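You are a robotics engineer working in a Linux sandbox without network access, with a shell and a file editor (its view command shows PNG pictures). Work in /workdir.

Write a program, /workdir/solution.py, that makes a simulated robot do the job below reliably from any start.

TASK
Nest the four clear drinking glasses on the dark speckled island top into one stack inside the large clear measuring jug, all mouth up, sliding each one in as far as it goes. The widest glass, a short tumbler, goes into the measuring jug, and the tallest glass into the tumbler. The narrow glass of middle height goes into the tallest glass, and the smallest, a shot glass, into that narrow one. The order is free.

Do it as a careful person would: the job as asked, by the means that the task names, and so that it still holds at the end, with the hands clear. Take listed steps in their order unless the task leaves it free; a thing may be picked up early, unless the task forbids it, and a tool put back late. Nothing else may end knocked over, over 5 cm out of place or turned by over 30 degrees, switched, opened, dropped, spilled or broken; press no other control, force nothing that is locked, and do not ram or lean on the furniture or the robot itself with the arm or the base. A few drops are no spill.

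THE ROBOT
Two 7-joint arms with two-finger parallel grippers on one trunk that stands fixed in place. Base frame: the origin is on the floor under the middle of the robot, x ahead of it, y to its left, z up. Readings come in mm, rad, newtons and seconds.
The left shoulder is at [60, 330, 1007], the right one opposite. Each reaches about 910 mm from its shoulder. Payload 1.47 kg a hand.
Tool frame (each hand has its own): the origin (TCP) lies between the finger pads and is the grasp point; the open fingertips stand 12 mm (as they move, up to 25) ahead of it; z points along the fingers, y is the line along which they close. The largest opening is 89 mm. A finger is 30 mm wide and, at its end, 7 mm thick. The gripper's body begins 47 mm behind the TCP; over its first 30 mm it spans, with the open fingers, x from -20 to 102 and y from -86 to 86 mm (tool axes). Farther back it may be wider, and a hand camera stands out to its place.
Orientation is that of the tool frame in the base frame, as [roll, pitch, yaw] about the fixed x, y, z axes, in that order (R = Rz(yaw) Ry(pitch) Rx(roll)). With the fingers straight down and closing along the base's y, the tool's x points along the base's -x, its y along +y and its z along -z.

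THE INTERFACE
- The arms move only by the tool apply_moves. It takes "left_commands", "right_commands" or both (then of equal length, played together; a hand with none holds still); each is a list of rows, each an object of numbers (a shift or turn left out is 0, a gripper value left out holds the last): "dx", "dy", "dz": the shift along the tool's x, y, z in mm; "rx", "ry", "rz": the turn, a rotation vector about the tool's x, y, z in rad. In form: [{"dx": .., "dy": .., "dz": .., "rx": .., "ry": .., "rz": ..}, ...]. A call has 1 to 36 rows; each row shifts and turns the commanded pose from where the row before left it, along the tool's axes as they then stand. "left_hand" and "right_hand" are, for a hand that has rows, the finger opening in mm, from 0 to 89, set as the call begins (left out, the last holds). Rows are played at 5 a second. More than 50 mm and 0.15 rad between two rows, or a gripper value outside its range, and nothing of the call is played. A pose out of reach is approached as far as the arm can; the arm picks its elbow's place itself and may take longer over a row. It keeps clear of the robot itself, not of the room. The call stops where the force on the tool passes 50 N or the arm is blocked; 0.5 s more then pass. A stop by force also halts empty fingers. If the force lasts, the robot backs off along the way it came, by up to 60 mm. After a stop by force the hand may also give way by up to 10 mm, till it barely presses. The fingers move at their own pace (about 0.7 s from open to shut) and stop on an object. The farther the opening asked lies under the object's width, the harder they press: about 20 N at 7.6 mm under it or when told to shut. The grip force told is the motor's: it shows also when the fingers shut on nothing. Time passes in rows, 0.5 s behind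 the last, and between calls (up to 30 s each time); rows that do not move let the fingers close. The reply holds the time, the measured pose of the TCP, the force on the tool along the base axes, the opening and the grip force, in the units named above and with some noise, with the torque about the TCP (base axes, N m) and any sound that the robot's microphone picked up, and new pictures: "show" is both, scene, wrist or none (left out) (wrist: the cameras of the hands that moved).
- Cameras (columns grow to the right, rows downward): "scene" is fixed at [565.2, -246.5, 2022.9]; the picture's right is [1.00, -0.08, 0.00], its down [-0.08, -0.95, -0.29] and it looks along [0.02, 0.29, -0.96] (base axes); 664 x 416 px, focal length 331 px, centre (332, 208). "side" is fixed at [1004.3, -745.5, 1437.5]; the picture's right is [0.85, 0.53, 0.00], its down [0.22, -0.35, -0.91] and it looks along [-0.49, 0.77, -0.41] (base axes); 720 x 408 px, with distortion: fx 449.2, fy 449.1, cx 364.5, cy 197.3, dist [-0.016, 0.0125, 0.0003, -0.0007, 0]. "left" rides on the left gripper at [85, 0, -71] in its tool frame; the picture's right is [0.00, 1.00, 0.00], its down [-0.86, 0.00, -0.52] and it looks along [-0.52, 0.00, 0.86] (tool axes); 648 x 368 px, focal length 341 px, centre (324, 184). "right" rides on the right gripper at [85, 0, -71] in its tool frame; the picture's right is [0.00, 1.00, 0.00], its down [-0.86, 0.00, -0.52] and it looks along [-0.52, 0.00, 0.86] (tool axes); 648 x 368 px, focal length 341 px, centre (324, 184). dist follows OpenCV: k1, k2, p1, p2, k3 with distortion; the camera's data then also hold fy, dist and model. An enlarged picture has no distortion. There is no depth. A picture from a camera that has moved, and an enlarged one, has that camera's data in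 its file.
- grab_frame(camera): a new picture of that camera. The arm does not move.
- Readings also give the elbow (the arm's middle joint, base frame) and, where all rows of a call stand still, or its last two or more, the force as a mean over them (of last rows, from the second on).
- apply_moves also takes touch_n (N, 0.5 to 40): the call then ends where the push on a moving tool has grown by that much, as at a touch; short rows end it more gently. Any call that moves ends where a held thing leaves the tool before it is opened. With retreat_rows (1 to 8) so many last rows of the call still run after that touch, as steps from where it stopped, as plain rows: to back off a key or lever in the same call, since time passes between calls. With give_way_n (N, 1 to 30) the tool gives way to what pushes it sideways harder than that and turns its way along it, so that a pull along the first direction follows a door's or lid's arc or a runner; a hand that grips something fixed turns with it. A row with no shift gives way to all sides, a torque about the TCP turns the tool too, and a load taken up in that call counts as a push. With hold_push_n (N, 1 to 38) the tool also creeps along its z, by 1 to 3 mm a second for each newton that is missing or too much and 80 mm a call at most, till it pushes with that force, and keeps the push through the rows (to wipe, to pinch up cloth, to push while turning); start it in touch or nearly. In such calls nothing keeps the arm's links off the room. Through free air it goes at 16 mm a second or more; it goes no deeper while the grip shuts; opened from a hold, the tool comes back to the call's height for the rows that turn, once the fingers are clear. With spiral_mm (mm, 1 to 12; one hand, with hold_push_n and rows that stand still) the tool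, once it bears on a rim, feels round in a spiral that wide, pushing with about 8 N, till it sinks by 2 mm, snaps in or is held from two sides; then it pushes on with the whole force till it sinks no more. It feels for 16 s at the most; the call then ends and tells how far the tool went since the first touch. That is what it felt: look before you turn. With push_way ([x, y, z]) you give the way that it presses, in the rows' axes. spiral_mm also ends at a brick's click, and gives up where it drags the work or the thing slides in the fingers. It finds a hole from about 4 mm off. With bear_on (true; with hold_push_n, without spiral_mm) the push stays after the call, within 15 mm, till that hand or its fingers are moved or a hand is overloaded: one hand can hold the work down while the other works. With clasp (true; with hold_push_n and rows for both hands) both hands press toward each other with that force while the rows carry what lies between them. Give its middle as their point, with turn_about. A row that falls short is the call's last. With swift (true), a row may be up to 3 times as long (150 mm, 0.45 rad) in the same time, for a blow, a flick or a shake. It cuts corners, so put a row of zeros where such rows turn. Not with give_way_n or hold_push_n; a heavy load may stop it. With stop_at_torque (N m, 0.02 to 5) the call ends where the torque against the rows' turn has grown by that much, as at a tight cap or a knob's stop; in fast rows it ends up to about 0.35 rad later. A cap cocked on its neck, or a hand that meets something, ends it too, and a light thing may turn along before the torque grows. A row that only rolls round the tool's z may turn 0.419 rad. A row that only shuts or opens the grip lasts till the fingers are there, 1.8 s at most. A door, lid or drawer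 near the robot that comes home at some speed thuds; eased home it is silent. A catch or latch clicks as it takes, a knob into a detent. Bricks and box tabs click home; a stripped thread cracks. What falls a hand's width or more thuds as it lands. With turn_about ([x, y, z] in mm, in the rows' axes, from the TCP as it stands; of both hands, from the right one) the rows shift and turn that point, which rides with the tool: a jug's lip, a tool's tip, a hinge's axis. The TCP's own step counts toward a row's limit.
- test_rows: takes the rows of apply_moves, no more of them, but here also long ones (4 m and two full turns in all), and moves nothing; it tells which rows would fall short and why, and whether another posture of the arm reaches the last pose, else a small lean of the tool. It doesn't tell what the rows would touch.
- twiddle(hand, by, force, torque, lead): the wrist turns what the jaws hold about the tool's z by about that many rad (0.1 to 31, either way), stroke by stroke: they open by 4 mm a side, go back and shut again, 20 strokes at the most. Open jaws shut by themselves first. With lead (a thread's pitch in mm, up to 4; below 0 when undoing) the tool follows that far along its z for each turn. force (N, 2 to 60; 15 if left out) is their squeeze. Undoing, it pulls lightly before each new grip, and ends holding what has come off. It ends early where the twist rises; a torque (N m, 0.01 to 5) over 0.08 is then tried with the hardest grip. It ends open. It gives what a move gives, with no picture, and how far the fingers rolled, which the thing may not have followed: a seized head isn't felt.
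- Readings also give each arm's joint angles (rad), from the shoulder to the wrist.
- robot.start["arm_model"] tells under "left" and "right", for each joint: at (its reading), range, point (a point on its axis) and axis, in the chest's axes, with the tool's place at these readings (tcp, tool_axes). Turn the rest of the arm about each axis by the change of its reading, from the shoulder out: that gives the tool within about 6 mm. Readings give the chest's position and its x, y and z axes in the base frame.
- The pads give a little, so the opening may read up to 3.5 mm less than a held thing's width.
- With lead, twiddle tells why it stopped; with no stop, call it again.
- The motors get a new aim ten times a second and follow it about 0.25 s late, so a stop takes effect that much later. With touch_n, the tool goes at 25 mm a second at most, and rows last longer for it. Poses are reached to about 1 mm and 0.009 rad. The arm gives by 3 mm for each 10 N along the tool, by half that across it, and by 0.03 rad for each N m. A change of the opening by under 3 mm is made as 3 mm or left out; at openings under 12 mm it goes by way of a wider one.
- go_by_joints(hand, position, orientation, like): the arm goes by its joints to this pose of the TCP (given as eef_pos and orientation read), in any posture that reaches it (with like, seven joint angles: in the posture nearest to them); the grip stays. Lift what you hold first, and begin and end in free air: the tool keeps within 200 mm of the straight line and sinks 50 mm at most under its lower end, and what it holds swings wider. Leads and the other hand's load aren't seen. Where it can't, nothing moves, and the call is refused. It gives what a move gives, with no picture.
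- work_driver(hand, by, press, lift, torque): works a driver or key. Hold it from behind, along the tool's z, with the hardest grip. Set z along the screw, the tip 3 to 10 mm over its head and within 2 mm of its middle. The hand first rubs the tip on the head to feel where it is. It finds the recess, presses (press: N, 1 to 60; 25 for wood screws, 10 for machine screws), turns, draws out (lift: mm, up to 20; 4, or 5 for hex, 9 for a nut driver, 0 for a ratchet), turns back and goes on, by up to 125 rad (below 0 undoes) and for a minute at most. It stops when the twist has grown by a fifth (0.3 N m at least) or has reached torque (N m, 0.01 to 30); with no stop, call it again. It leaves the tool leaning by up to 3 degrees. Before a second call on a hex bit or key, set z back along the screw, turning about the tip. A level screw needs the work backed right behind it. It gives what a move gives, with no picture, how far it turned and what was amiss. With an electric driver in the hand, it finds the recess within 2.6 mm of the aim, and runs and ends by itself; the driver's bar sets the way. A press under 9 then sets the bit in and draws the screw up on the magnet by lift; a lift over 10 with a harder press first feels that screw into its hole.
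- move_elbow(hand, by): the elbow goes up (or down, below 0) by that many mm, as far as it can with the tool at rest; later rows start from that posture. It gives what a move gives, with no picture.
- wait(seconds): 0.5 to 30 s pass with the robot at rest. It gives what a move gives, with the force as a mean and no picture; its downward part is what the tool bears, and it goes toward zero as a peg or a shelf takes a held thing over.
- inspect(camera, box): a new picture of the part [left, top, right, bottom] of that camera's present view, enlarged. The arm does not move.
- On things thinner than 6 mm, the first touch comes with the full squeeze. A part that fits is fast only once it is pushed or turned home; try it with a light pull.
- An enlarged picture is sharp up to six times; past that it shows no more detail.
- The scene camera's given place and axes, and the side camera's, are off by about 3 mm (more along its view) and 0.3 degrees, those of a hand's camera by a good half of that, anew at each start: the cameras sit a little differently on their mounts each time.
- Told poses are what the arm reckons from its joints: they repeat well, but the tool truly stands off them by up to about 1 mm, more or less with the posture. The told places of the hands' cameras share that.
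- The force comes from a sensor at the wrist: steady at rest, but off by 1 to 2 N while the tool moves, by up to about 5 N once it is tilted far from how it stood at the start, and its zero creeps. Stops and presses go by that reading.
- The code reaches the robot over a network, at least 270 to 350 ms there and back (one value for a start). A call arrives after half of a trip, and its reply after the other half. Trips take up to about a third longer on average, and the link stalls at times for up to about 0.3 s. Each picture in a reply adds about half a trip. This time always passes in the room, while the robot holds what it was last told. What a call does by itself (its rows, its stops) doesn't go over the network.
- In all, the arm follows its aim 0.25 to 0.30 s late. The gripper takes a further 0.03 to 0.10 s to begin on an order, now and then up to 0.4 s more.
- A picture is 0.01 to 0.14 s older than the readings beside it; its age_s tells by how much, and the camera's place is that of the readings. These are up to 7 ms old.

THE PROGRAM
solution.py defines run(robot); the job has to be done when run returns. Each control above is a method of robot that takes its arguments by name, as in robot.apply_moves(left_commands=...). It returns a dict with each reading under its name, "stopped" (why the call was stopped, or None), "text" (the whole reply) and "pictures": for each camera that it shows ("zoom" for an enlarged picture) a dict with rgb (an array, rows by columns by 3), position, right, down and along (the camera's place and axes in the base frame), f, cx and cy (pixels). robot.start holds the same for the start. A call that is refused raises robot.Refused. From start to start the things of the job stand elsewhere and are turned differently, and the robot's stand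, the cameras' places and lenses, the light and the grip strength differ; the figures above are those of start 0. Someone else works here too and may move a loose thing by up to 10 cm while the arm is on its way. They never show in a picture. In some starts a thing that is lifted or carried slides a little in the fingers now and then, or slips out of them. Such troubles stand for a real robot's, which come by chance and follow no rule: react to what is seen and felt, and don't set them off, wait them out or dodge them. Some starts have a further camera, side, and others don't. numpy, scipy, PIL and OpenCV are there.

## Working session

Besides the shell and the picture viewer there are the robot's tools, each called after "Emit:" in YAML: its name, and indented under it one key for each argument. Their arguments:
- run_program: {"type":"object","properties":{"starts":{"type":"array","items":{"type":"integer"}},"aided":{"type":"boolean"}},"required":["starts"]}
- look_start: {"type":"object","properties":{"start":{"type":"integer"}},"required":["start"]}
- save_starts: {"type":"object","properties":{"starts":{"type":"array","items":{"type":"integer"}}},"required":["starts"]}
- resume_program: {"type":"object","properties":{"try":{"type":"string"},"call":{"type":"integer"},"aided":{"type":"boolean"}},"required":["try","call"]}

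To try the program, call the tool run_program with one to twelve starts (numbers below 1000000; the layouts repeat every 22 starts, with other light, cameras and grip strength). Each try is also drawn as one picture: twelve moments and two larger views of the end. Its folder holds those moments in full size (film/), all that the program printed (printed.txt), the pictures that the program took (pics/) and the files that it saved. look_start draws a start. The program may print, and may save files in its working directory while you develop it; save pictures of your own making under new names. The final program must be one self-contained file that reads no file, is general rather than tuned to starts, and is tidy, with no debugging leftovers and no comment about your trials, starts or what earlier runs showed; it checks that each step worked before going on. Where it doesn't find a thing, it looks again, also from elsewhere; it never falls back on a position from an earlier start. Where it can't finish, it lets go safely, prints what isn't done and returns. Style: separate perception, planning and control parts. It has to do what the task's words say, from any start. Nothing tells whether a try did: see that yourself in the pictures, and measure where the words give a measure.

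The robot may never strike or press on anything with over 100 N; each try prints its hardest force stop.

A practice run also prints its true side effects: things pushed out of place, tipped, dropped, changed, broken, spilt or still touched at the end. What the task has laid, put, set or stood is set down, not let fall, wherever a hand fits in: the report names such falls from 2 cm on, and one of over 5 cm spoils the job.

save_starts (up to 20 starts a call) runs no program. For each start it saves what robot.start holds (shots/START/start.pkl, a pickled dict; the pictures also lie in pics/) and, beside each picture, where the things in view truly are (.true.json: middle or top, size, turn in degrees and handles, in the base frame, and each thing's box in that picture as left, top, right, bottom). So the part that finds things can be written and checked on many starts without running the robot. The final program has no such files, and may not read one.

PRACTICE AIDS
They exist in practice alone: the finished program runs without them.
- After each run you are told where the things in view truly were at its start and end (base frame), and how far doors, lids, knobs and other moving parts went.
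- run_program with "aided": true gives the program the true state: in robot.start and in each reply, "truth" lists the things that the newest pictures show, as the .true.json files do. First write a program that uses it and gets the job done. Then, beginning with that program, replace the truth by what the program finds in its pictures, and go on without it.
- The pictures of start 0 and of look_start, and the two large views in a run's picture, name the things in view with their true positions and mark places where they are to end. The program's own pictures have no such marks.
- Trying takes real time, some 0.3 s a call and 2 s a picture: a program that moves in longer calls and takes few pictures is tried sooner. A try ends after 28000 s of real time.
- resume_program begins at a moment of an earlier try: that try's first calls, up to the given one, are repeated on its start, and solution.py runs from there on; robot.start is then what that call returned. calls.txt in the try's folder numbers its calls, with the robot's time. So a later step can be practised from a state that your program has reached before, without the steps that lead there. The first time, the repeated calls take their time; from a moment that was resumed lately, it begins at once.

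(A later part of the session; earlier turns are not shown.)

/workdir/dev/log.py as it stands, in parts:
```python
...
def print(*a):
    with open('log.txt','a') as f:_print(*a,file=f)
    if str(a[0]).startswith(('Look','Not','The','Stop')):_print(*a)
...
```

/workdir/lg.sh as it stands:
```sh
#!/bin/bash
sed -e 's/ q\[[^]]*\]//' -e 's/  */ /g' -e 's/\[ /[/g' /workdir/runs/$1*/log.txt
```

Emit:
run_program:
  starts: [0,4,7,8,14,3,6,10,11,12,13,15]
  aided: true

```text
start 0: the program ran to its end; ended at 291 s after 135 calls; force stops 0; side effects: none; picture: runs/015_start0/film.png
truly, at the start (base frame, mm): tumbler middle [513.0, 159.0, 950.0], turned 97.0 degrees; measuring jug top [895.0, 61.0, 904.0], turned 33.0 degrees; tall glass middle [626.0, -320.0, 970.0], turned -148.0 degrees; tumbler top [513.0, 159.0, 908.0], turned 97.0 degrees; cider glass middle [565.0, 404.0, 955.0], turned 106.0 degrees; tall glass top [626.0, -320.0, 908.0], turned -148.0 degrees; tot glass middle [911.0, -86.0, 938.0], turned -109.0 degrees; cider glass top [565.0, 404.0, 908.0], turned 106.0 degrees
truly, at the end (base frame, mm): tumbler middle [901.0, 51.0, 954.0], turned 100.0 degrees; measuring jug top [895.0, 61.0, 904.0], turned 34.0 degrees; tall glass middle [901.0, 52.0, 990.0], turned -116.0 degrees; tumbler top [901.0, 51.0, 912.0], turned 100.0 degrees; cider glass middle [902.0, 53.0, 996.0], turned 62.0 degrees; tall glass top [901.0, 51.0, 928.0], turned -116.0 degrees; tot glass middle [902.0, 53.0, 1020.0], turned -115.0 degrees; cider glass top [901.0, 52.0, 949.0], turned 62.0 degrees
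truly, parts that move: string drawer slides from 0 (shut) to 257 (open) mm: 0 at the start, 0 to 0 on the way, 0 at the end

start 4: the program ran to its end; ended at 333 s after 164 calls; force stops 0; side effects: none; picture: runs/015_start4/film.png
truly, at the start (base frame, mm): tumbler middle [528.0, 75.0, 950.0], turned -174.0 degrees; measuring jug top [862.0, -37.0, 904.0], turned 137.0 degrees; tall glass middle [513.0, -231.0, 970.0], turned -46.0 degrees; tumbler top [528.0, 75.0, 908.0], turned -174.0 degrees; cider glass middle [503.0, 483.0, 955.0], turned 78.0 degrees; tall glass top [513.0, -231.0, 908.0], turned -46.0 degrees; tot glass middle [736.0, -173.0, 938.0], turned 72.0 degrees; cider glass top [503.0, 483.0, 908.0], turned 78.0 degrees
truly, at the end (base frame, mm): tumbler middle [877.0, -31.0, 954.0], turned 165.0 degrees; measuring jug top [862.0, -38.0, 904.0], turned 137.0 degrees; tall glass middle [877.0, -32.0, 989.0], turned -20.0 degrees; tumbler top [877.0, -31.0, 912.0], turned 165.0 degrees; cider glass middle [878.0, -32.0, 997.0], turned 18.0 degrees; tall glass top [877.0, -31.0, 927.0], turned -20.0 degrees; tot glass middle [878.0, -32.0, 1021.0], turned 88.0 degrees; cider glass top [877.0, -31.0, 950.0], turned 18.0 degrees
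truly, parts that move: baking spoon drawer slides from 0 (shut) to 257 (open) mm: 0 at the start, 0 to 0 on the way, 0 at the end; string drawer slides from 0 (shut) to 257 (open) mm: 0 at the start, 0 to 0 on the way, 0 at the end
Looking again: the shot glass is not where it should be.

start 7: the program ran to its end; ended at 1105 s after 508 calls; force stops 0; side effects: tot glass tipped; tall glass tipped; picture: runs/015_start7/film.png
truly, at the start (base frame, mm): tumbler middle [526.0, 297.0, 950.0], turned 151.0 degrees; measuring jug top [753.0, 3.0, 904.0], turned -43.0 degrees; tall glass middle [512.0, -42.0, 970.0], turned 160.0 degrees; tumbler top [526.0, 297.0, 908.0], turned 151.0 degrees; cider glass middle [690.0, 478.0, 955.0], turned -96.0 degrees; tall glass top [512.0, -42.0, 908.0], turned 160.0 degrees; tot glass middle [947.0, -196.0, 938.0], turned 66.0 degrees; cider glass top [690.0, 478.0, 908.0], turned -96.0 degrees
truly, at the end (base frame, mm): tumbler middle [763.0, 5.0, 954.0], turned 130.0 degrees; measuring jug top [756.0, 9.0, 904.0], turned -41.0 degrees; tall glass middle [718.0, -349.0, 928.0], turned 84.0 degrees; tumbler top [763.0, 5.0, 912.0], turned 130.0 degrees; cider glass middle [763.0, 3.0, 967.0], turned -133.0 degrees; tall glass top [656.0, -340.0, 926.0], turned 84.0 degrees; tot glass middle [896.0, -149.0, 921.0], turned 24.0 degrees; cider glass top [763.0, 3.0, 920.0], turned -133.0 degrees
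truly, parts that move: string drawer slides from 0 (shut) to 257 (open) mm: 0 at the start, 0 to 0 on the way, 0 at the end; baking spoon drawer slides from 0 (shut) to 257 (open) mm: 0 at the start, 0 to 0 on the way, 0 at the end; pepper mill top turns from 0 (shut) to 360 (open) degrees: -0 at the start, -0 to -0 on the way, -0 at the end; napkin drawer slides from 0 (shut) to 257 (open) mm: 0 at the start, 0 to 0 on the way, 0 at the end
Looking again: stopped in row 2 (right hand): the held thing left the tool; the commanded pose is now the measured one.
Looking again: the tumbler is not where it should be.
Looking again: the tall glass is not where it should be.
Looking again: the tall glass does not go in.
Looking again: the tall glass is not where it should be.
Looking again: the tumbler is not where it should be.
Not done: the tall glass is not in the tumbler.
Not done: the shot glass is not in the narrow glass.

start 8: the program ran to its end; ended at 353 s after 167 calls; force stops 0; side effects: none; picture: runs/015_start8/film.png
truly, at the start (base frame, mm): tumbler middle [685.0, 92.0, 950.0], turned 150.0 degrees; measuring jug top [848.0, -14.0, 904.0], turned -117.0 degrees; tall glass middle [542.0, -40.0, 970.0], turned -84.0 degrees; tumbler top [685.0, 92.0, 908.0], turned 150.0 degrees; cider glass middle [598.0, 545.0, 955.0], turned 29.0 degrees; tall glass top [542.0, -40.0, 908.0], turned -84.0 degrees; tot glass middle [747.0, -184.0, 938.0], turned 174.0 degrees; cider glass top [598.0, 545.0, 908.0], turned 29.0 degrees
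truly, at the end (base frame, mm): tumbler middle [864.0, -16.0, 954.0], turned 147.0 degrees; measuring jug top [853.0, -16.0, 904.0], turned -117.0 degrees; tall glass middle [865.0, -17.0, 990.0], turned -93.0 degrees; tumbler top [864.0, -16.0, 912.0], turned 147.0 degrees; cider glass middle [865.0, -17.0, 997.0], turned -16.0 degrees; tall glass top [864.0, -16.0, 928.0], turned -93.0 degrees; tot glass middle [865.0, -17.0, 1020.0], turned 166.0 degrees; cider glass top [864.0, -16.0, 950.0], turned -16.0 degrees
truly, parts that move: napkin drawer slides from 0 (shut) to 257 (open) mm: 0 at the start, 0 to 0 on the way, 0 at the end
Looking again: stopped in row 6 (left hand): the held thing left the tool; the commanded pose is now the measured one.

start 14: the program ran to its end; ended at 262 s after 126 calls; force stops 0; side effects: none; picture: runs/015_start14/film.png
truly, at the start (base frame, mm): tumbler middle [578.0, -292.0, 950.0], turned -174.0 degrees; measuring jug top [550.0, -491.0, 904.0], turned 117.0 degrees; tall glass middle [221.0, -675.0, 970.0], turned 3.0 degrees; tumbler top [578.0, -292.0, 908.0], turned -174.0 degrees; cider glass middle [791.0, -123.0, 955.0], turned 168.0 degrees; tall glass top [221.0, -675.0, 908.0], turned 3.0 degrees; tot glass middle [438.0, -613.0, 938.0], turned 113.0 degrees; cider glass top [791.0, -123.0, 908.0], turned 168.0 degrees
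truly, at the end (base frame, mm): tumbler middle [546.0, -491.0, 954.0], turned 161.0 degrees; measuring jug top [550.0, -491.0, 904.0], turned 117.0 degrees; tall glass middle [546.0, -492.0, 989.0], turned 50.0 degrees; tumbler top [546.0, -491.0, 912.0], turned 161.0 degrees; cider glass middle [546.0, -492.0, 993.0], turned 162.0 degrees; tot glass middle [546.0, -492.0, 1016.0], turned 163.0 degrees; cider glass top [546.0, -491.0, 945.0], turned 162.0 degrees; measuring jug middle [544.0, -478.0, 972.0], turned 117.0 degrees
truly, parts that move: string drawer slides from 0 (shut) to 257 (open) mm: 0 at the start, 0 to 0 on the way, 0 at the end; baking spoon drawer slides from 0 (shut) to 257 (open) mm: 0 at the start, 0 to 0 on the way, 0 at the end; napkin drawer slides from 0 (shut) to 257 (open) mm: 0 at the start, 0 to 0 on the way, 0 at the end

start 3: the program ran to its end; ended at 255 s after 124 calls; force stops 0; side effects: none; picture: runs/015_start3/film.png
truly, at the start (base frame, mm): tumbler middle [516.0, 269.0, 950.0], turned -111.0 degrees; measuring jug top [612.0, 0.0, 904.0], turned 0.0 degrees; tall glass middle [537.0, -252.0, 970.0], turned -14.0 degrees; tumbler top [516.0, 269.0, 908.0], turned -111.0 degrees; cider glass middle [542.0, 486.0, 955.0], turned 176.0 degrees; tall glass top [537.0, -252.0, 908.0], turned -14.0 degrees; tot glass middle [727.0, -110.0, 938.0], turned -19.0 degrees; cider glass top [542.0, 486.0, 908.0], turned 176.0 degrees; measuring jug middle [627.0, 0.0, 972.0], turned 0.0 degrees
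truly, at the end (base frame, mm): tumbler middle [608.0, -3.0, 954.0], turned -136.0 degrees; measuring jug top [610.0, -1.0, 904.0], turned 0.0 degrees; tall glass middle [608.0, -3.0, 989.0], turned 9.0 degrees; tumbler top [608.0, -3.0, 912.0], turned -136.0 degrees; cider glass middle [608.0, -3.0, 996.0], turned 119.0 degrees; tall glass top [608.0, -3.0, 927.0], turned 9.0 degrees; tot glass middle [608.0, -3.0, 1020.0], turned -24.0 degrees; cider glass top [608.0, -3.0, 949.0], turned 119.0 degrees
truly, parts that move: string drawer slides from 0 (shut) to 257 (open) mm: 0 at the start, 0 to 0 on the way, 0 at the end; baking spoon drawer slides from 0 (shut) to 257 (open) mm: 0 at the start, 0 to 0 on the way, 0 at the end; napkin drawer slides from 0 (shut) to 257 (open) mm: 0 at the start, 0 to 0 on the way, 0 at the end

start 6: the program ran to its end; ended at 268 s after 133 calls; force stops 0; side effects: none; picture: runs/015_start6/film.png
truly, at the start (base frame, mm): tumbler middle [550.0, 117.0, 950.0], turned 88.0 degrees; measuring jug top [745.0, 109.0, 904.0], turned -10.0 degrees; tall glass middle [556.0, -4.0, 970.0], turned -133.0 degrees; tumbler top [550.0, 117.0, 908.0], turned 88.0 degrees; cider glass middle [536.0, 326.0, 955.0], turned 103.0 degrees; tall glass top [556.0, -4.0, 908.0], turned -133.0 degrees; tot glass middle [893.0, -15.0, 938.0], turned 44.0 degrees; cider glass top [536.0, 326.0, 908.0], turned 103.0 degrees
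truly, at the end (base frame, mm): tumbler middle [746.0, 107.0, 954.0], turned 80.0 degrees; measuring jug top [745.0, 109.0, 904.0], turned -10.0 degrees; tall glass middle [746.0, 107.0, 989.0], turned -117.0 degrees; tumbler top [746.0, 107.0, 912.0], turned 80.0 degrees; cider glass middle [746.0, 107.0, 997.0], turned 69.0 degrees; tall glass top [746.0, 107.0, 927.0], turned -117.0 degrees; tot glass middle [746.0, 107.0, 1021.0], turned 67.0 degrees; cider glass top [746.0, 107.0, 950.0], turned 69.0 degrees
truly, parts that move: string drawer slides from 0 (shut) to 257 (open) mm: 0 at the start, 0 to 0 on the way, 0 at the end

start 10: the program ran to its end; ended at 244 s after 119 calls; force stops 0; side effects: none; picture: runs/015_start10/film.png
truly, at the start (base frame, mm): tumbler middle [567.0, 211.0, 950.0], turned 67.0 degrees; measuring jug top [676.0, 0.0, 904.0], turned 0.0 degrees; tall glass middle [779.0, -146.0, 970.0], turned -43.0 degrees; tumbler top [567.0, 211.0, 908.0], turned 67.0 degrees; cider glass middle [660.0, 403.0, 955.0], turned 156.0 degrees; tall glass top [779.0, -146.0, 908.0], turned -43.0 degrees; tot glass middle [893.0, -60.0, 938.0], turned -105.0 degrees; cider glass top [660.0, 403.0, 908.0], turned 156.0 degrees
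truly, at the end (base frame, mm): tumbler middle [683.0, 4.0, 954.0], turned 49.0 degrees; measuring jug top [675.0, 0.0, 904.0], turned -1.0 degrees; tall glass middle [682.0, 4.0, 989.0], turned -30.0 degrees; tumbler top [683.0, 4.0, 912.0], turned 49.0 degrees; cider glass middle [682.0, 4.0, 996.0], turned 117.0 degrees; tall glass top [683.0, 4.0, 927.0], turned -30.0 degrees; tot glass middle [682.0, 4.0, 1020.0], turned -99.0 degrees; cider glass top [683.0, 4.0, 949.0], turned 117.0 degrees
truly, parts that move: string drawer slides from 0 (shut) to 257 (open) mm: 0 at the start, 0 to 0 on the way, 0 at the end

start 11: the program ran to its end; ended at 248 s after 123 calls; force stops 0; side effects: none; picture: runs/015_start11/film.png
truly, at the start (base frame, mm): tumbler middle [539.0, 135.0, 950.0], turned 13.0 degrees; measuring jug top [610.0, 0.0, 904.0], turned 0.0 degrees; tall glass middle [610.0, -353.0, 970.0], turned -5.0 degrees; tumbler top [539.0, 135.0, 908.0], turned 13.0 degrees; cider glass middle [528.0, 285.0, 955.0], turned 156.0 degrees; tall glass top [610.0, -353.0, 908.0], turned -5.0 degrees; tot glass middle [811.0, -63.0, 938.0], turned -162.0 degrees; cider glass top [528.0, 285.0, 908.0], turned 156.0 degrees; measuring jug middle [625.0, 0.0, 972.0], turned 0.0 degrees
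truly, at the end (base frame, mm): tumbler middle [613.0, -2.0, 954.0], turned -4.0 degrees; measuring jug top [610.0, 0.0, 904.0], turned 0.0 degrees; tall glass middle [612.0, -2.0, 989.0], turned 28.0 degrees; tumbler top [613.0, -2.0, 912.0], turned -4.0 degrees; cider glass middle [612.0, -2.0, 996.0], turned 132.0 degrees; tall glass top [613.0, -2.0, 927.0], turned 28.0 degrees; tot glass middle [612.0, -2.0, 1020.0], turned -155.0 degrees; cider glass top [613.0, -2.0, 949.0], turned 132.0 degrees
truly, parts that move: string drawer slides from 0 (shut) to 257 (open) mm: 0 at the start, 0 to 0 on the way, 0 at the end; baking spoon drawer slides from 0 (shut) to 257 (open) mm: 0 at the start, 0 to 0 on the way, 0 at the end

start 12: the program ran to its end; ended at 1053 s after 499 calls; force stops 0; side effects: tumbler broken; picture: runs/015_start12/film.png
truly, at the start (base frame, mm): tumbler middle [535.0, -10.0, 950.0], turned 76.0 degrees; measuring jug top [770.0, 61.0, 904.0], turned 178.0 degrees; tall glass middle [524.0, -332.0, 970.0], turned -119.0 degrees; tumbler top [535.0, -10.0, 908.0], turned 76.0 degrees; cider glass middle [586.0, 487.0, 955.0], turned -180.0 degrees; tall glass top [524.0, -332.0, 908.0], turned -119.0 degrees; tot glass middle [855.0, -145.0, 938.0], turned -157.0 degrees; cider glass top [586.0, 487.0, 908.0], turned -180.0 degrees
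truly, at the end (base frame, mm): tumbler middle [-65090.0, -4892.0, -60010.0], turned 42.0 degrees; measuring jug top [770.0, 61.0, 904.0], turned 178.0 degrees; tall glass middle [522.0, -331.0, 970.0], turned -120.0 degrees; cider glass middle [522.0, -331.0, 978.0], turned 135.0 degrees; tall glass top [522.0, -331.0, 908.0], turned -120.0 degrees; tot glass middle [522.0, -331.0, 1002.0], turned -154.0 degrees; cider glass top [522.0, -331.0, 931.0], turned 135.0 degrees
truly, parts that move: string drawer slides from 0 (shut) to 257 (open) mm: 0 at the start, 0 to 0 on the way, 0 at the end; pepper mill top turns from 0 (shut) to 360 (open) degrees: -0 at the start, -0 to -0 on the way, -0 at the end; napkin drawer slides from 0 (shut) to 257 (open) mm: 0 at the start, 0 to 0 on the way, 0 at the end; battery drawer slides from 0 (shut) to 257 (open) mm: 0 at the start, 0 to 0 on the way, 0 at the end; baking spoon drawer slides from 0 (shut) to 257 (open) mm: 0 at the start, 0 to 0 on the way, 0 at the end
Looking again: stopped in row 5 (left hand): the held thing left the tool; the commanded pose is now the measured one.
Looking again: the tall glass is not where it should be.
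Looking again: the tumbler is not where it should be.
Looking again: the tumbler is not where it should be.
Looking again: the tumbler is not where it should be.
Looking again: the tumbler is not where it should be.
Looking again: the tumbler is not where it should be.
Looking again: the tumbler is not where it should be.
Not done: the tumbler is not in the measuring jug.
Not done: the tall glass is not in the tumbler.

start 13: the program ran to its end; ended at 254 s after 125 calls; force stops 0; side effects: none; picture: runs/015_start13/film.png
truly, at the start (base frame, mm): tumbler middle [592.0, 190.0, 950.0], turned -29.0 degrees; measuring jug top [789.0, 67.0, 904.0], turned 0.0 degrees; tall glass middle [605.0, 12.0, 970.0], turned -40.0 degrees; tumbler top [592.0, 190.0, 908.0], turned -29.0 degrees; cider glass middle [559.0, 333.0, 955.0], turned -80.0 degrees; tall glass top [605.0, 12.0, 908.0], turned -40.0 degrees; tot glass middle [886.0, -142.0, 938.0], turned 53.0 degrees; cider glass top [559.0, 333.0, 908.0], turned -80.0 degrees
truly, at the end (base frame, mm): tumbler middle [792.0, 66.0, 954.0], turned -38.0 degrees; tall glass middle [792.0, 66.0, 989.0], turned -29.0 degrees; cider glass middle [792.0, 66.0, 997.0], turned -99.0 degrees; tot glass middle [793.0, 66.0, 1021.0], turned 80.0 degrees; cider glass top [792.0, 66.0, 950.0], turned -99.0 degrees
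truly, parts that move: napkin drawer slides from 0 (shut) to 257 (open) mm: 0 at the start, 0 to 0 on the way, 0 at the end; string drawer slides from 0 (shut) to 257 (open) mm: 0 at the start, 0 to 0 on the way, 0 at the end

start 15: the program ran to its end; ended at 263 s after 126 calls; force stops 0; side effects: none; picture: runs/015_start15/film.png
truly, at the start (base frame, mm): tumbler middle [638.0, 112.0, 950.0], turned -5.0 degrees; measuring jug top [843.0, -62.0, 904.0], turned 86.0 degrees; tall glass middle [713.0, -167.0, 970.0], turned 61.0 degrees; tumbler top [638.0, 112.0, 908.0], turned -5.0 degrees; cider glass middle [604.0, 383.0, 955.0], turned -3.0 degrees; tall glass top [713.0, -167.0, 908.0], turned 61.0 degrees; tot glass middle [800.0, -230.0, 938.0], turned 180.0 degrees; cider glass top [604.0, 383.0, 908.0], turned -3.0 degrees
truly, at the end (base frame, mm): tumbler middle [855.0, -66.0, 954.0], turned -28.0 degrees; measuring jug top [843.0, -63.0, 904.0], turned 85.0 degrees; tall glass middle [855.0, -67.0, 989.0], turned 66.0 degrees; tumbler top [855.0, -66.0, 912.0], turned -28.0 degrees; cider glass middle [855.0, -67.0, 996.0], turned -40.0 degrees; tall glass top [855.0, -66.0, 927.0], turned 66.0 degrees; tot glass middle [855.0, -67.0, 1020.0], turned 176.0 degrees; cider glass top [855.0, -66.0, 949.0], turned -40.0 degrees
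truly, parts that move: napkin drawer slides from 0 (shut) to 257 (open) mm: 0 at the start, 0 to 0 on the way, 0 at the end; string drawer slides from 0 (shut) to 257 (open) mm: 0 at the start, 0 to 0 on the way, 0 at the end; baking spoon drawer slides from 0 (shut) to 257 (open) mm: 0 at the start, 0 to 0 on the way, 0 at the end
```

```bash
cd /workdir && for s in 7 12 8; do echo == $s; ./lg.sh 015_start$s | cut -c1-230 | grep -m1 -B9 -A3 "left the tool"; done; echo SLIDES; for s in 0 4 7 8 14 3 6 10 11 12 13 15; do python - $s <<'E'
import re,sys
last=None;mv=''
for l in open('/workdir/runs/015_start%s/log.txt'%sys.argv[1]):
    if l.startswith('MOVE'):mv=l.strip();last=None
    m=re.search(r'HELD \[([^\]]*)\] tilt (\d+)',l)
    if m and 'seat' not in l:
        v=[float(x) for x in m.group(1).split()]
        if last and max(abs(a-b) for a,b in zip(v,last))>2.5 and 'jug' not in mv:print(sys.argv[1],mv[:40],l[:70],last,v,m.group(2))
        last=v
E
done
```

```text
== 7
 45 t 99.8 take/set_gap r [320. -548.6 1260.1] gap 70.9/0 F[-0.1 0.3 0.1]
 46 t104.3 swing/go r [761.2 -210.9 1154.6] gap 70.9/0 F[0. 0.4 0.3]
 47 t107.0 travel/go r [908.4 -182.9 1104. ] gap 70.9/0 F[-0.1 -0.1 0.2]
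 48 t111.8 travel/feel r [908.8 -184.1 1026.1] gap 70.9/0 F[-0.1 0. 0.4]
 49 t112.9 take/view r [908.8 -184.1 1026.1] gap 70.9/0 F[0.1 0. 0.6]
 locate shot glass moved 2.0 err [0.5 -1.5]
 50 t116.3 take/feel r [937.3 -194.7 979.9] gap 70.9/0 F[0. 0.2 0.4]
 51 t118.0 take/set_gap r [937.3 -194.3 980.1] gap 47.2/28 F[0.2 0.4 0.3] HELD [-1.3 0.4 0.2] tilt 0
 52 t119.7 take/go r [933.8 -193.9 994.5] gap 47.2/28 F[-0.1 -0.1 -1. ] HELD [-1.7 -0.3 -0.2] tilt 1
 53 t121.4 travel/go r [933.5 -194.1 1045.5] gap 0.0/20 F[-0.2 0.1 0.1] HELD [-62.1 30.5 -81.2] tilt 88 [shot glass now [894 -150 922 88 0]] STOP stopped in row 2 (right hand): the held thing left the tool; the commanded pose is n
Looking again: stopped in row 2 (right hand): the held thing left the tool; the commanded pose is now the measured one.
 54 t122.8 let_go/set_gap r [933.5 -194. 1045.7] gap 10.1/0 F[-0.1 -0.1 0.3]
 55 t124.1 recover/withdraw r [933.3 -193.9 1045.9] gap 10.1/0 F[-0.2 0.1 -0.1]
== 12
 29 t 62.0 take/set_gap l [320.2 548.6 1260.1] gap 88.7/0 F[0. -0.4 -0.3]
 30 t 65.7 swing/go l [496.6 18.7 1154.7] gap 88.7/0 F[0.1 -1. 0.5]
 31 t 67.2 travel/go l [519.6 2.3 1103.4] gap 88.7/0 F[0.4 -1.1 0.2]
 32 t 70.2 travel/feel l [518.9 2.6 1053.5] gap 88.7/0 F[0.3 -0.8 0.2]
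 33 t 71.3 take/view l [518.7 2.6 1054. ] gap 88.7/0 F[0.2 -0.8 0.4]
 locate tumbler moved 1.7 err [1.6 1.6]
 34 t 74.5 take/feel l [533.1 -5.6 1005.7] gap 88.7/0 F[-0.4 -1. 1. ]
 35 t 76.5 take/set_gap l [532.7 -6. 1006.2] gap 67.7/28 F[-0.4 -1.3 0.6] HELD [0. -0.5 -0.3] tilt 0
 36 t 78.0 take/go l [531. -3.9 1021.5] gap 66.3/26 F[-1. -1.4 1.3] HELD [0.7 -0.2 -15.6] tilt 0
 37 t 80.0 travel/go l [531.2 -3.9 1143.9] gap 0.0/21 F[0.2 -0.4 0.7] HELD [-50567.1 -42112.3 -61098. ] tilt 102 [tumbler now [-65090 -4892 -60010 102 0]] STOP stopped in row 5 (left hand): the held thing left the tool; the comman
Looking again: stopped in row 5 (left hand): the held thing left the tool; the commanded pose is now the measured one.
 38 t 81.5 let_go/set_gap l [531.3 -4. 1143.9] gap 4.1/0 F[0. -0.5 0.5]
 39 t 82.6 recover/withdraw l [531.5 -4.2 1156.4] gap 4.1/0 F[0. -0.6 0.3]
== 8
 29 t 60.6 take/set_gap l [320.4 548.7 1260. ] gap 76.8/0 F[0. 0.1 0.3]
 30 t 62.4 swing/go l [481.8 497.5 1157.3] gap 76.8/0 F[-0.1 0.3 0.2]
 31 t 64.9 travel/go l [590.1 540.8 1105.8] gap 76.8/0 F[0. 0. -0.2]
 32 t 68.4 travel/feel l [591.7 541.1 1064.3] gap 76.8/0 F[-0.2 -0.3 -0.2]
 33 t 69.4 take/view l [591.7 541.1 1064.4] gap 76.8/0 F[0. 0. 0.]
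 locate narrow glass moved 2.1 err [0. -1.2]
 34 t 72.5 take/feel l [595.2 542.5 1016.2] gap 76.8/0 F[-0.1 0. 0.1]
 35 t 74.7 take/set_gap l [595.1 542.6 1016.4] gap 52.9/28 F[-0.4 0.1 0.1] HELD [0.3 0.2 0.5] tilt 0
 36 t 76.9 take/go l [592.7 541.3 1032.1] gap 50.8/26 F[-0.3 0. 0. ] HELD [2.7 -0.4 -14.2] tilt 1
 37 t 79.0 travel/go l [591.6 542.3 1183.4] gap 0.9/4 F[0. 0.4 -0.1] [narrow glass now [612 499 959 16 0]] STOP stopped in row 6 (left hand): the held thing left the tool; the commanded pose is now the measured one SOUND heard: th
Looking again: stopped in row 6 (left hand): the held thing left the tool; the commanded pose is now the measured one.
 38 t 80.1 recover/withdraw l [591.4 541.8 1183.6] gap 0.0/18 F[0.1 -0.2 -0.2] HELD [3.2 -32.3 -166.7] tilt 0 [narrow glass now [609 514 955 0 0]]
 39 t 82.1 recover/withdraw l [481.2 498.1 1183.6] gap 0.0/18 F[0.1 -0.2 0.1] HELD [121.7 -32.5 -166.7] tilt 0
SLIDES
7 MOVE right shot glass[545  71] L67 s0 sk  53 t121.4 travel/go r [ 933.5 -194.1 1045.5] gap 0.0/20 F[-0.2  0.1   [-1.7, -0.3, -0.2] [-62.1, 30.5, -81.2] 88
7 MOVE left narrow glass L10 s0 sk0,0 c89  135 t299.7 travel/feel l [ 470.6  308.1 1172.8] gap 51.1/28 F[ 0.1 -0. [-0.3, 0.1, -0.3] [-0.9, -0.0, -3.4] 1
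7 MOVE right tall glass L49 s0 sk0,0 c120  437 t943.6 take/go r [ 504.1  -50.4 1057.9] gap 59.8/28 F[-0.2  0.4  2 [0.9, 0.1, 0.8] [1.1, 1.0, -17.0] 0
7 MOVE right tall glass L49 s0 sk0,0 c120  450 t980.4 travel/feel r [ 599.7 -188.  1180.9] gap 0.0/13 F[-0.1  0.  [1.7, 0.3, -17.1] [114.9, -52.9, -180.0] 87
8 MOVE left narrow glass L13 s0 sk0,0 c86   36 t 76.9 take/go l [ 592.7  541.3 1032.1] gap 50.8/26 F[-0.3  0.   0 [0.3, 0.2, 0.5] [2.7, -0.4, -14.2] 1
8 MOVE left narrow glass L13 s0 sk0,0 c86   38 t 80.1 recover/withdraw l [ 591.4  541.8 1183.6] gap 0.0/18 F[ 0.1 [2.7, -0.4, -14.2] [3.2, -32.3, -166.7] 0
8 MOVE left narrow glass L13 s0 sk0,0 c86   39 t 82.1 recover/withdraw l [ 481.2  498.1 1183.6] gap 0.0/18 F[ 0.1 [3.2, -32.3, -166.7] [121.7, -32.5, -166.7] 0
12 MOVE left tumbler L34 s0 sk0,0 c87 $13 c  36 t 78.0 take/go l [ 531.    -3.9 1021.5] gap 66.3/26 F[-1.  -1.4  1 [0.0, -0.5, -0.3] [0.7, -0.2, -15.6] 0
12 MOVE left tumbler L34 s0 sk0,0 c87 $13 c  37 t 80.0 travel/go l [ 531.2   -3.9 1143.9] gap 0.0/21 F[ 0.2 -0.4   [0.7, -0.2, -15.6] [-50567.1, -42112.3, -61098.0] 102
```

```bash
cd /workdir && for s in 7 12; do echo == $s; ./lg.sh 015_start$s | cut -c1-150 | grep -E "survey [a-z ]+ [0-9]|MOVE|Looking|locate" | head -n 52; done | cut -c1-120 | grep -v "survey meas" | head -n 75;  for s in 0 4 8 14 3 6 10 11 13 15; do ./lg.sh 015_start$s | grep -E "survey [a-z ]+ [0-9]" | sed -e 's/.*survey \(....\).* \([0-9]\) \[.*\(True\|False\) \(\[[^]]*\]\).*/\1\2\4/' -e 's/, [0-9.]*\]/]/' | tr '\n' ' '; echo; done
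```

```text
== 7
 survey tumbler 1 [526.2 294.9] True [1.14, 0.6, 0.5] err [0.2 -2.1]
 survey tall glass 1 [511.7 -44.3] True [1.22, 0.75, 0.45] err [-0.3 -2.3]
 survey narrow glass 1 [691.3 475.7] True [1.24, 0.68, 0.6] err [1.3 -2.3]
 survey shot glass 1 [946. -196.2] True [1.16, 0.48, 0.48] err [-1. -0.2]
MOVE left measuring jug[717 61] L31 s1 sk0,-3 c70 $23 cpu 13
 locate measuring jug moved 1.1 err [0.4 -0.8]
 locate measuring jug moved 5.8 err [0.7 -1.2]
MOVE right shot glass[545 71] L67 s0 sk-26,-50 c11 $29 cpu 14
 locate shot glass moved 2.0 err [0.5 -1.5]
Looking again: stopped in row 2 (right hand): the held thing left the tool; the commanded pose is now the measured one.
 survey tumbler 1 [525.8 -23.8] False [1.18, 0.75, 0.56] err [-0.2 -320.8]
 survey tall glass 1 [527.7 305.4] False [1.25, 0.75, 0.46] err [15.7 347.4]
 survey narrow glass 1 [691.4 475.8] True [1.24, 0.67, 0.6] err [1.4 -2.2]
 survey shot glass 1 [507.3 -63.3] False [0.49, 0.47, 0.46] err [-388.7 85.7]
MOVE left measuring jug[753 2] L31 s1 sk0,3 c119 $10 cpu 27
 locate measuring jug moved 0.8 err [-0. -0.5]
 locate measuring jug moved 6.1 err [-0.3 -1.4]
MOVE left narrow glass L10 s0 sk0,0 c89 $10 cpu 29
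 locate narrow glass moved 1.0 err [0.8 -1.4]
 locate tall glass moved 9.1 err [17.2 338.4]
 locate tall glass moved 2.0 err [18.7 337.1]
 locate narrow glass moved 7.4 err [7.4 -3. ]
MOVE right tumbler L37 s0 sk8,0 c25 $15 cpu 31
Looking again: the tumbler is not where it should be.
 survey tumbler 1 [528.2 294.5] True [1.1, 0.64, 0.49] err [0.2 -2.5]
 survey tall glass 2 [512.4 -42.4] False [0.75, 0.75, 0.63] err [0.4 -0.4]
 survey shot glass 1 [722.2 -614.7] False [0.5, 0.47, 0.43] err [-173.8 -465.7]
MOVE left tumbler L37 s0 sk0,0 c87 $14 cpu 46
 locate tumbler moved 1.0 err [-0.4 -1.7]
 locate measuring jug moved 0.8 err [-0.1 -2.4]
 locate tumbler moved 6.4 err [-0.6 -1.1]
MOVE left tall glass L43 s0 sk0,0 c121 $12 cpu 47
Looking again: the tall glass is not where it should be.
 survey tumbler 1 [763. 5.] True [1.0, 0.65, 0.62] err [-0. 0.]
 survey tall glass 2 [512.1 -44.5] False [0.74, 0.67, 0.5] err [0.1 -2.5]
 survey shot glass 1 [728.5 -625. ] False [0.53, 0.5, 0.44] err [-167.5 -476. ]
MOVE right tall glass L43 s0 sk0,0 c32 $12 cpu 59
 locate tall glass moved 1.0 err [-0.5 -1.7]
 locate tumbler moved 0.6 err [-0.6 0.1]
 locate tumbler moved 0.1 err [-0.5 0.2]
 locate tumbler moved 0.1 err [-0.4 0.3]
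Looking again: the tall glass does not go in.
 survey tumbler 1 [762.9 6. ] True [1.0, 0.62, 0.48] err [-0.1 1. ]
 survey tall glass 2 [507.9 -50.4] False [0.75, 0.67, 0.4] err [-0.1 -3.4]
 survey shot glass 1 [728.4 -624. ] False [0.52, 0.44, 0.44] err [-167.6 -475. ]
MOVE left tall glass L49 s0 sk0,0 c120 $12 cpu 68
Looking again: the tall glass is not where it should be.
 survey tumbler 1 [763.2 5.4] True [1.02, 0.61, 0.47] err [0.2 0.4]
 survey tall glass 2 [507.5 -49.5] False [0.74, 0.69, 0.41] err [-0.5 -2.5]
== 12
 survey tumbler 1 [535.8 -9.9] True [1.15, 0.57, 0.43] err [0.8 0.1]
 survey tall glass 1 [523.3 -331.5] True [1.2, 0.66, 0.49] err [-0.7 0.5]
 survey narrow glass 1 [587.1 489.1] True [1.1, 0.66, 0.53] err [1.1 2.1]
 survey shot glass 1 [854.2 -144.2] True [1.22, 0.51, 0.49] err [-0.8 0.8]
MOVE left tumbler L34 s0 sk0,0 c87 $13 cpu 9
 locate tumbler moved 1.7 err [1.6 1.6]
Looking again: stopped in row 5 (left hand): the held thing left the tool; the commanded pose is now the measured one.
 survey tumbler 1 [544. -310.8] False [0.74, 0.47, 0.43] err [65634. 4581.2]
 survey tall glass 1 [776.2 218.1] False [1.25, 0.5, 0.32] err [252.2 550.1]
 survey narrow glass 1 [588.2 489.3] True [1.23, 0.53, 0.48] err [2.2 2.3]
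 survey shot glass 1 [854.4 -144.4] True [1.21, 0.53, 0.44] err [-0.6 0.6]
MOVE left narrow glass L31 s0 sk0,0 c96 $12 cpu 25
 locate narrow glass moved 2.1 err [0.2 1.7]
Looking again: the tall glass is not where it should be.
 survey tumbler 1 [663.7 -622. ] False [0.76, 0.47, 0.43] err [65753.7 4270. ]
 survey tall glass 1 [523.6 -331.6] True [1.25, 0.51, 0.36] err [-0.4 0.4]
 survey narrow glass 1 [586.3 490.2] True [1.25, 0.58, 0.49] err [2.3 2.2]
 survey shot glass 1 [854.3 -144.8] True [1.24, 0.53, 0.46] err [-0.7 0.2]
MOVE left narrow glass L52 s0 sk0,0 c95 $15 cpu 44
 locate narrow glass moved 2.0 err [0.3 2.3]
 locate tall glass moved 2.3 err [1.8 1.2]
 locate narrow glass moved 2.2 err [1.1 1.7]
MOVE right shot glass L37 s0 sk0,0 c60 $11 cpu 45
 locate shot glass moved 0.8 err [0.1 0.3]
meas0[1.08, 0.59] tumb1[1.12, 0.72] tall1[1.13, 0.64] narr1[1.23, 0.69] shot1[1.15, 0.51] 
meas0[1.09, 0.7] tumb1[1.22, 0.75] tall1[1.19, 0.79] narr1[1.12, 0.66] shot1[1.23, 0.59] meas0[1.09, 0.69] tumb1[1.19, 0.54] tall2[1.17, 0.73] shot1[1.24, 0.55] 
meas0[1.1, 0.61] tumb1[1.18, 0.65] tall1[1.19, 0.97] narr1[1.08, 0.69] shot1[1.24, 0.58] meas0[1.09, 0.61] tumb1[1.17, 0.64] tall1[1.21, 0.63] narr1[1.09, 0.66] shot1[1.23, 0.53] 
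meas0[1.05, 0.66] tumb1[1.14, 0.66] tall1[1.07, 0.61] narr1[1.19, 0.65] shot1[1.19, 0.46] 
meas0[1.19, 0.57] tumb1[1.05, 0.53] tall1[1.25, 0.66] narr1[1.24, 0.68] shot1[1.23, 0.56] 
meas0[1.18, 0.71] tumb1[1.12, 0.53] tall1[1.21, 0.76] narr1[1.13, 0.65] shot1[1.23, 0.6] 
meas0[1.2, 0.65] tumb1[1.05, 0.73] tall1[1.2, 0.78] narr1[1.19, 0.67] shot1[1.16, 0.58] 
meas0[1.07, 0.57] tumb1[1.15, 0.6] tall1[1.22, 0.93] narr1[1.18, 0.66] shot1[1.25, 0.54] 
meas0[1.18, 0.68] tumb1[1.23, 0.68] tall1[1.24, 0.77] narr1[1.22, 0.68] shot1[1.19, 0.58] 
meas0[1.11, 0.6] tumb1[1.18, 0.85] tall1[1.24, 0.7] narr1[1.12, 0.68] shot1[1.22, 0.54] 
```

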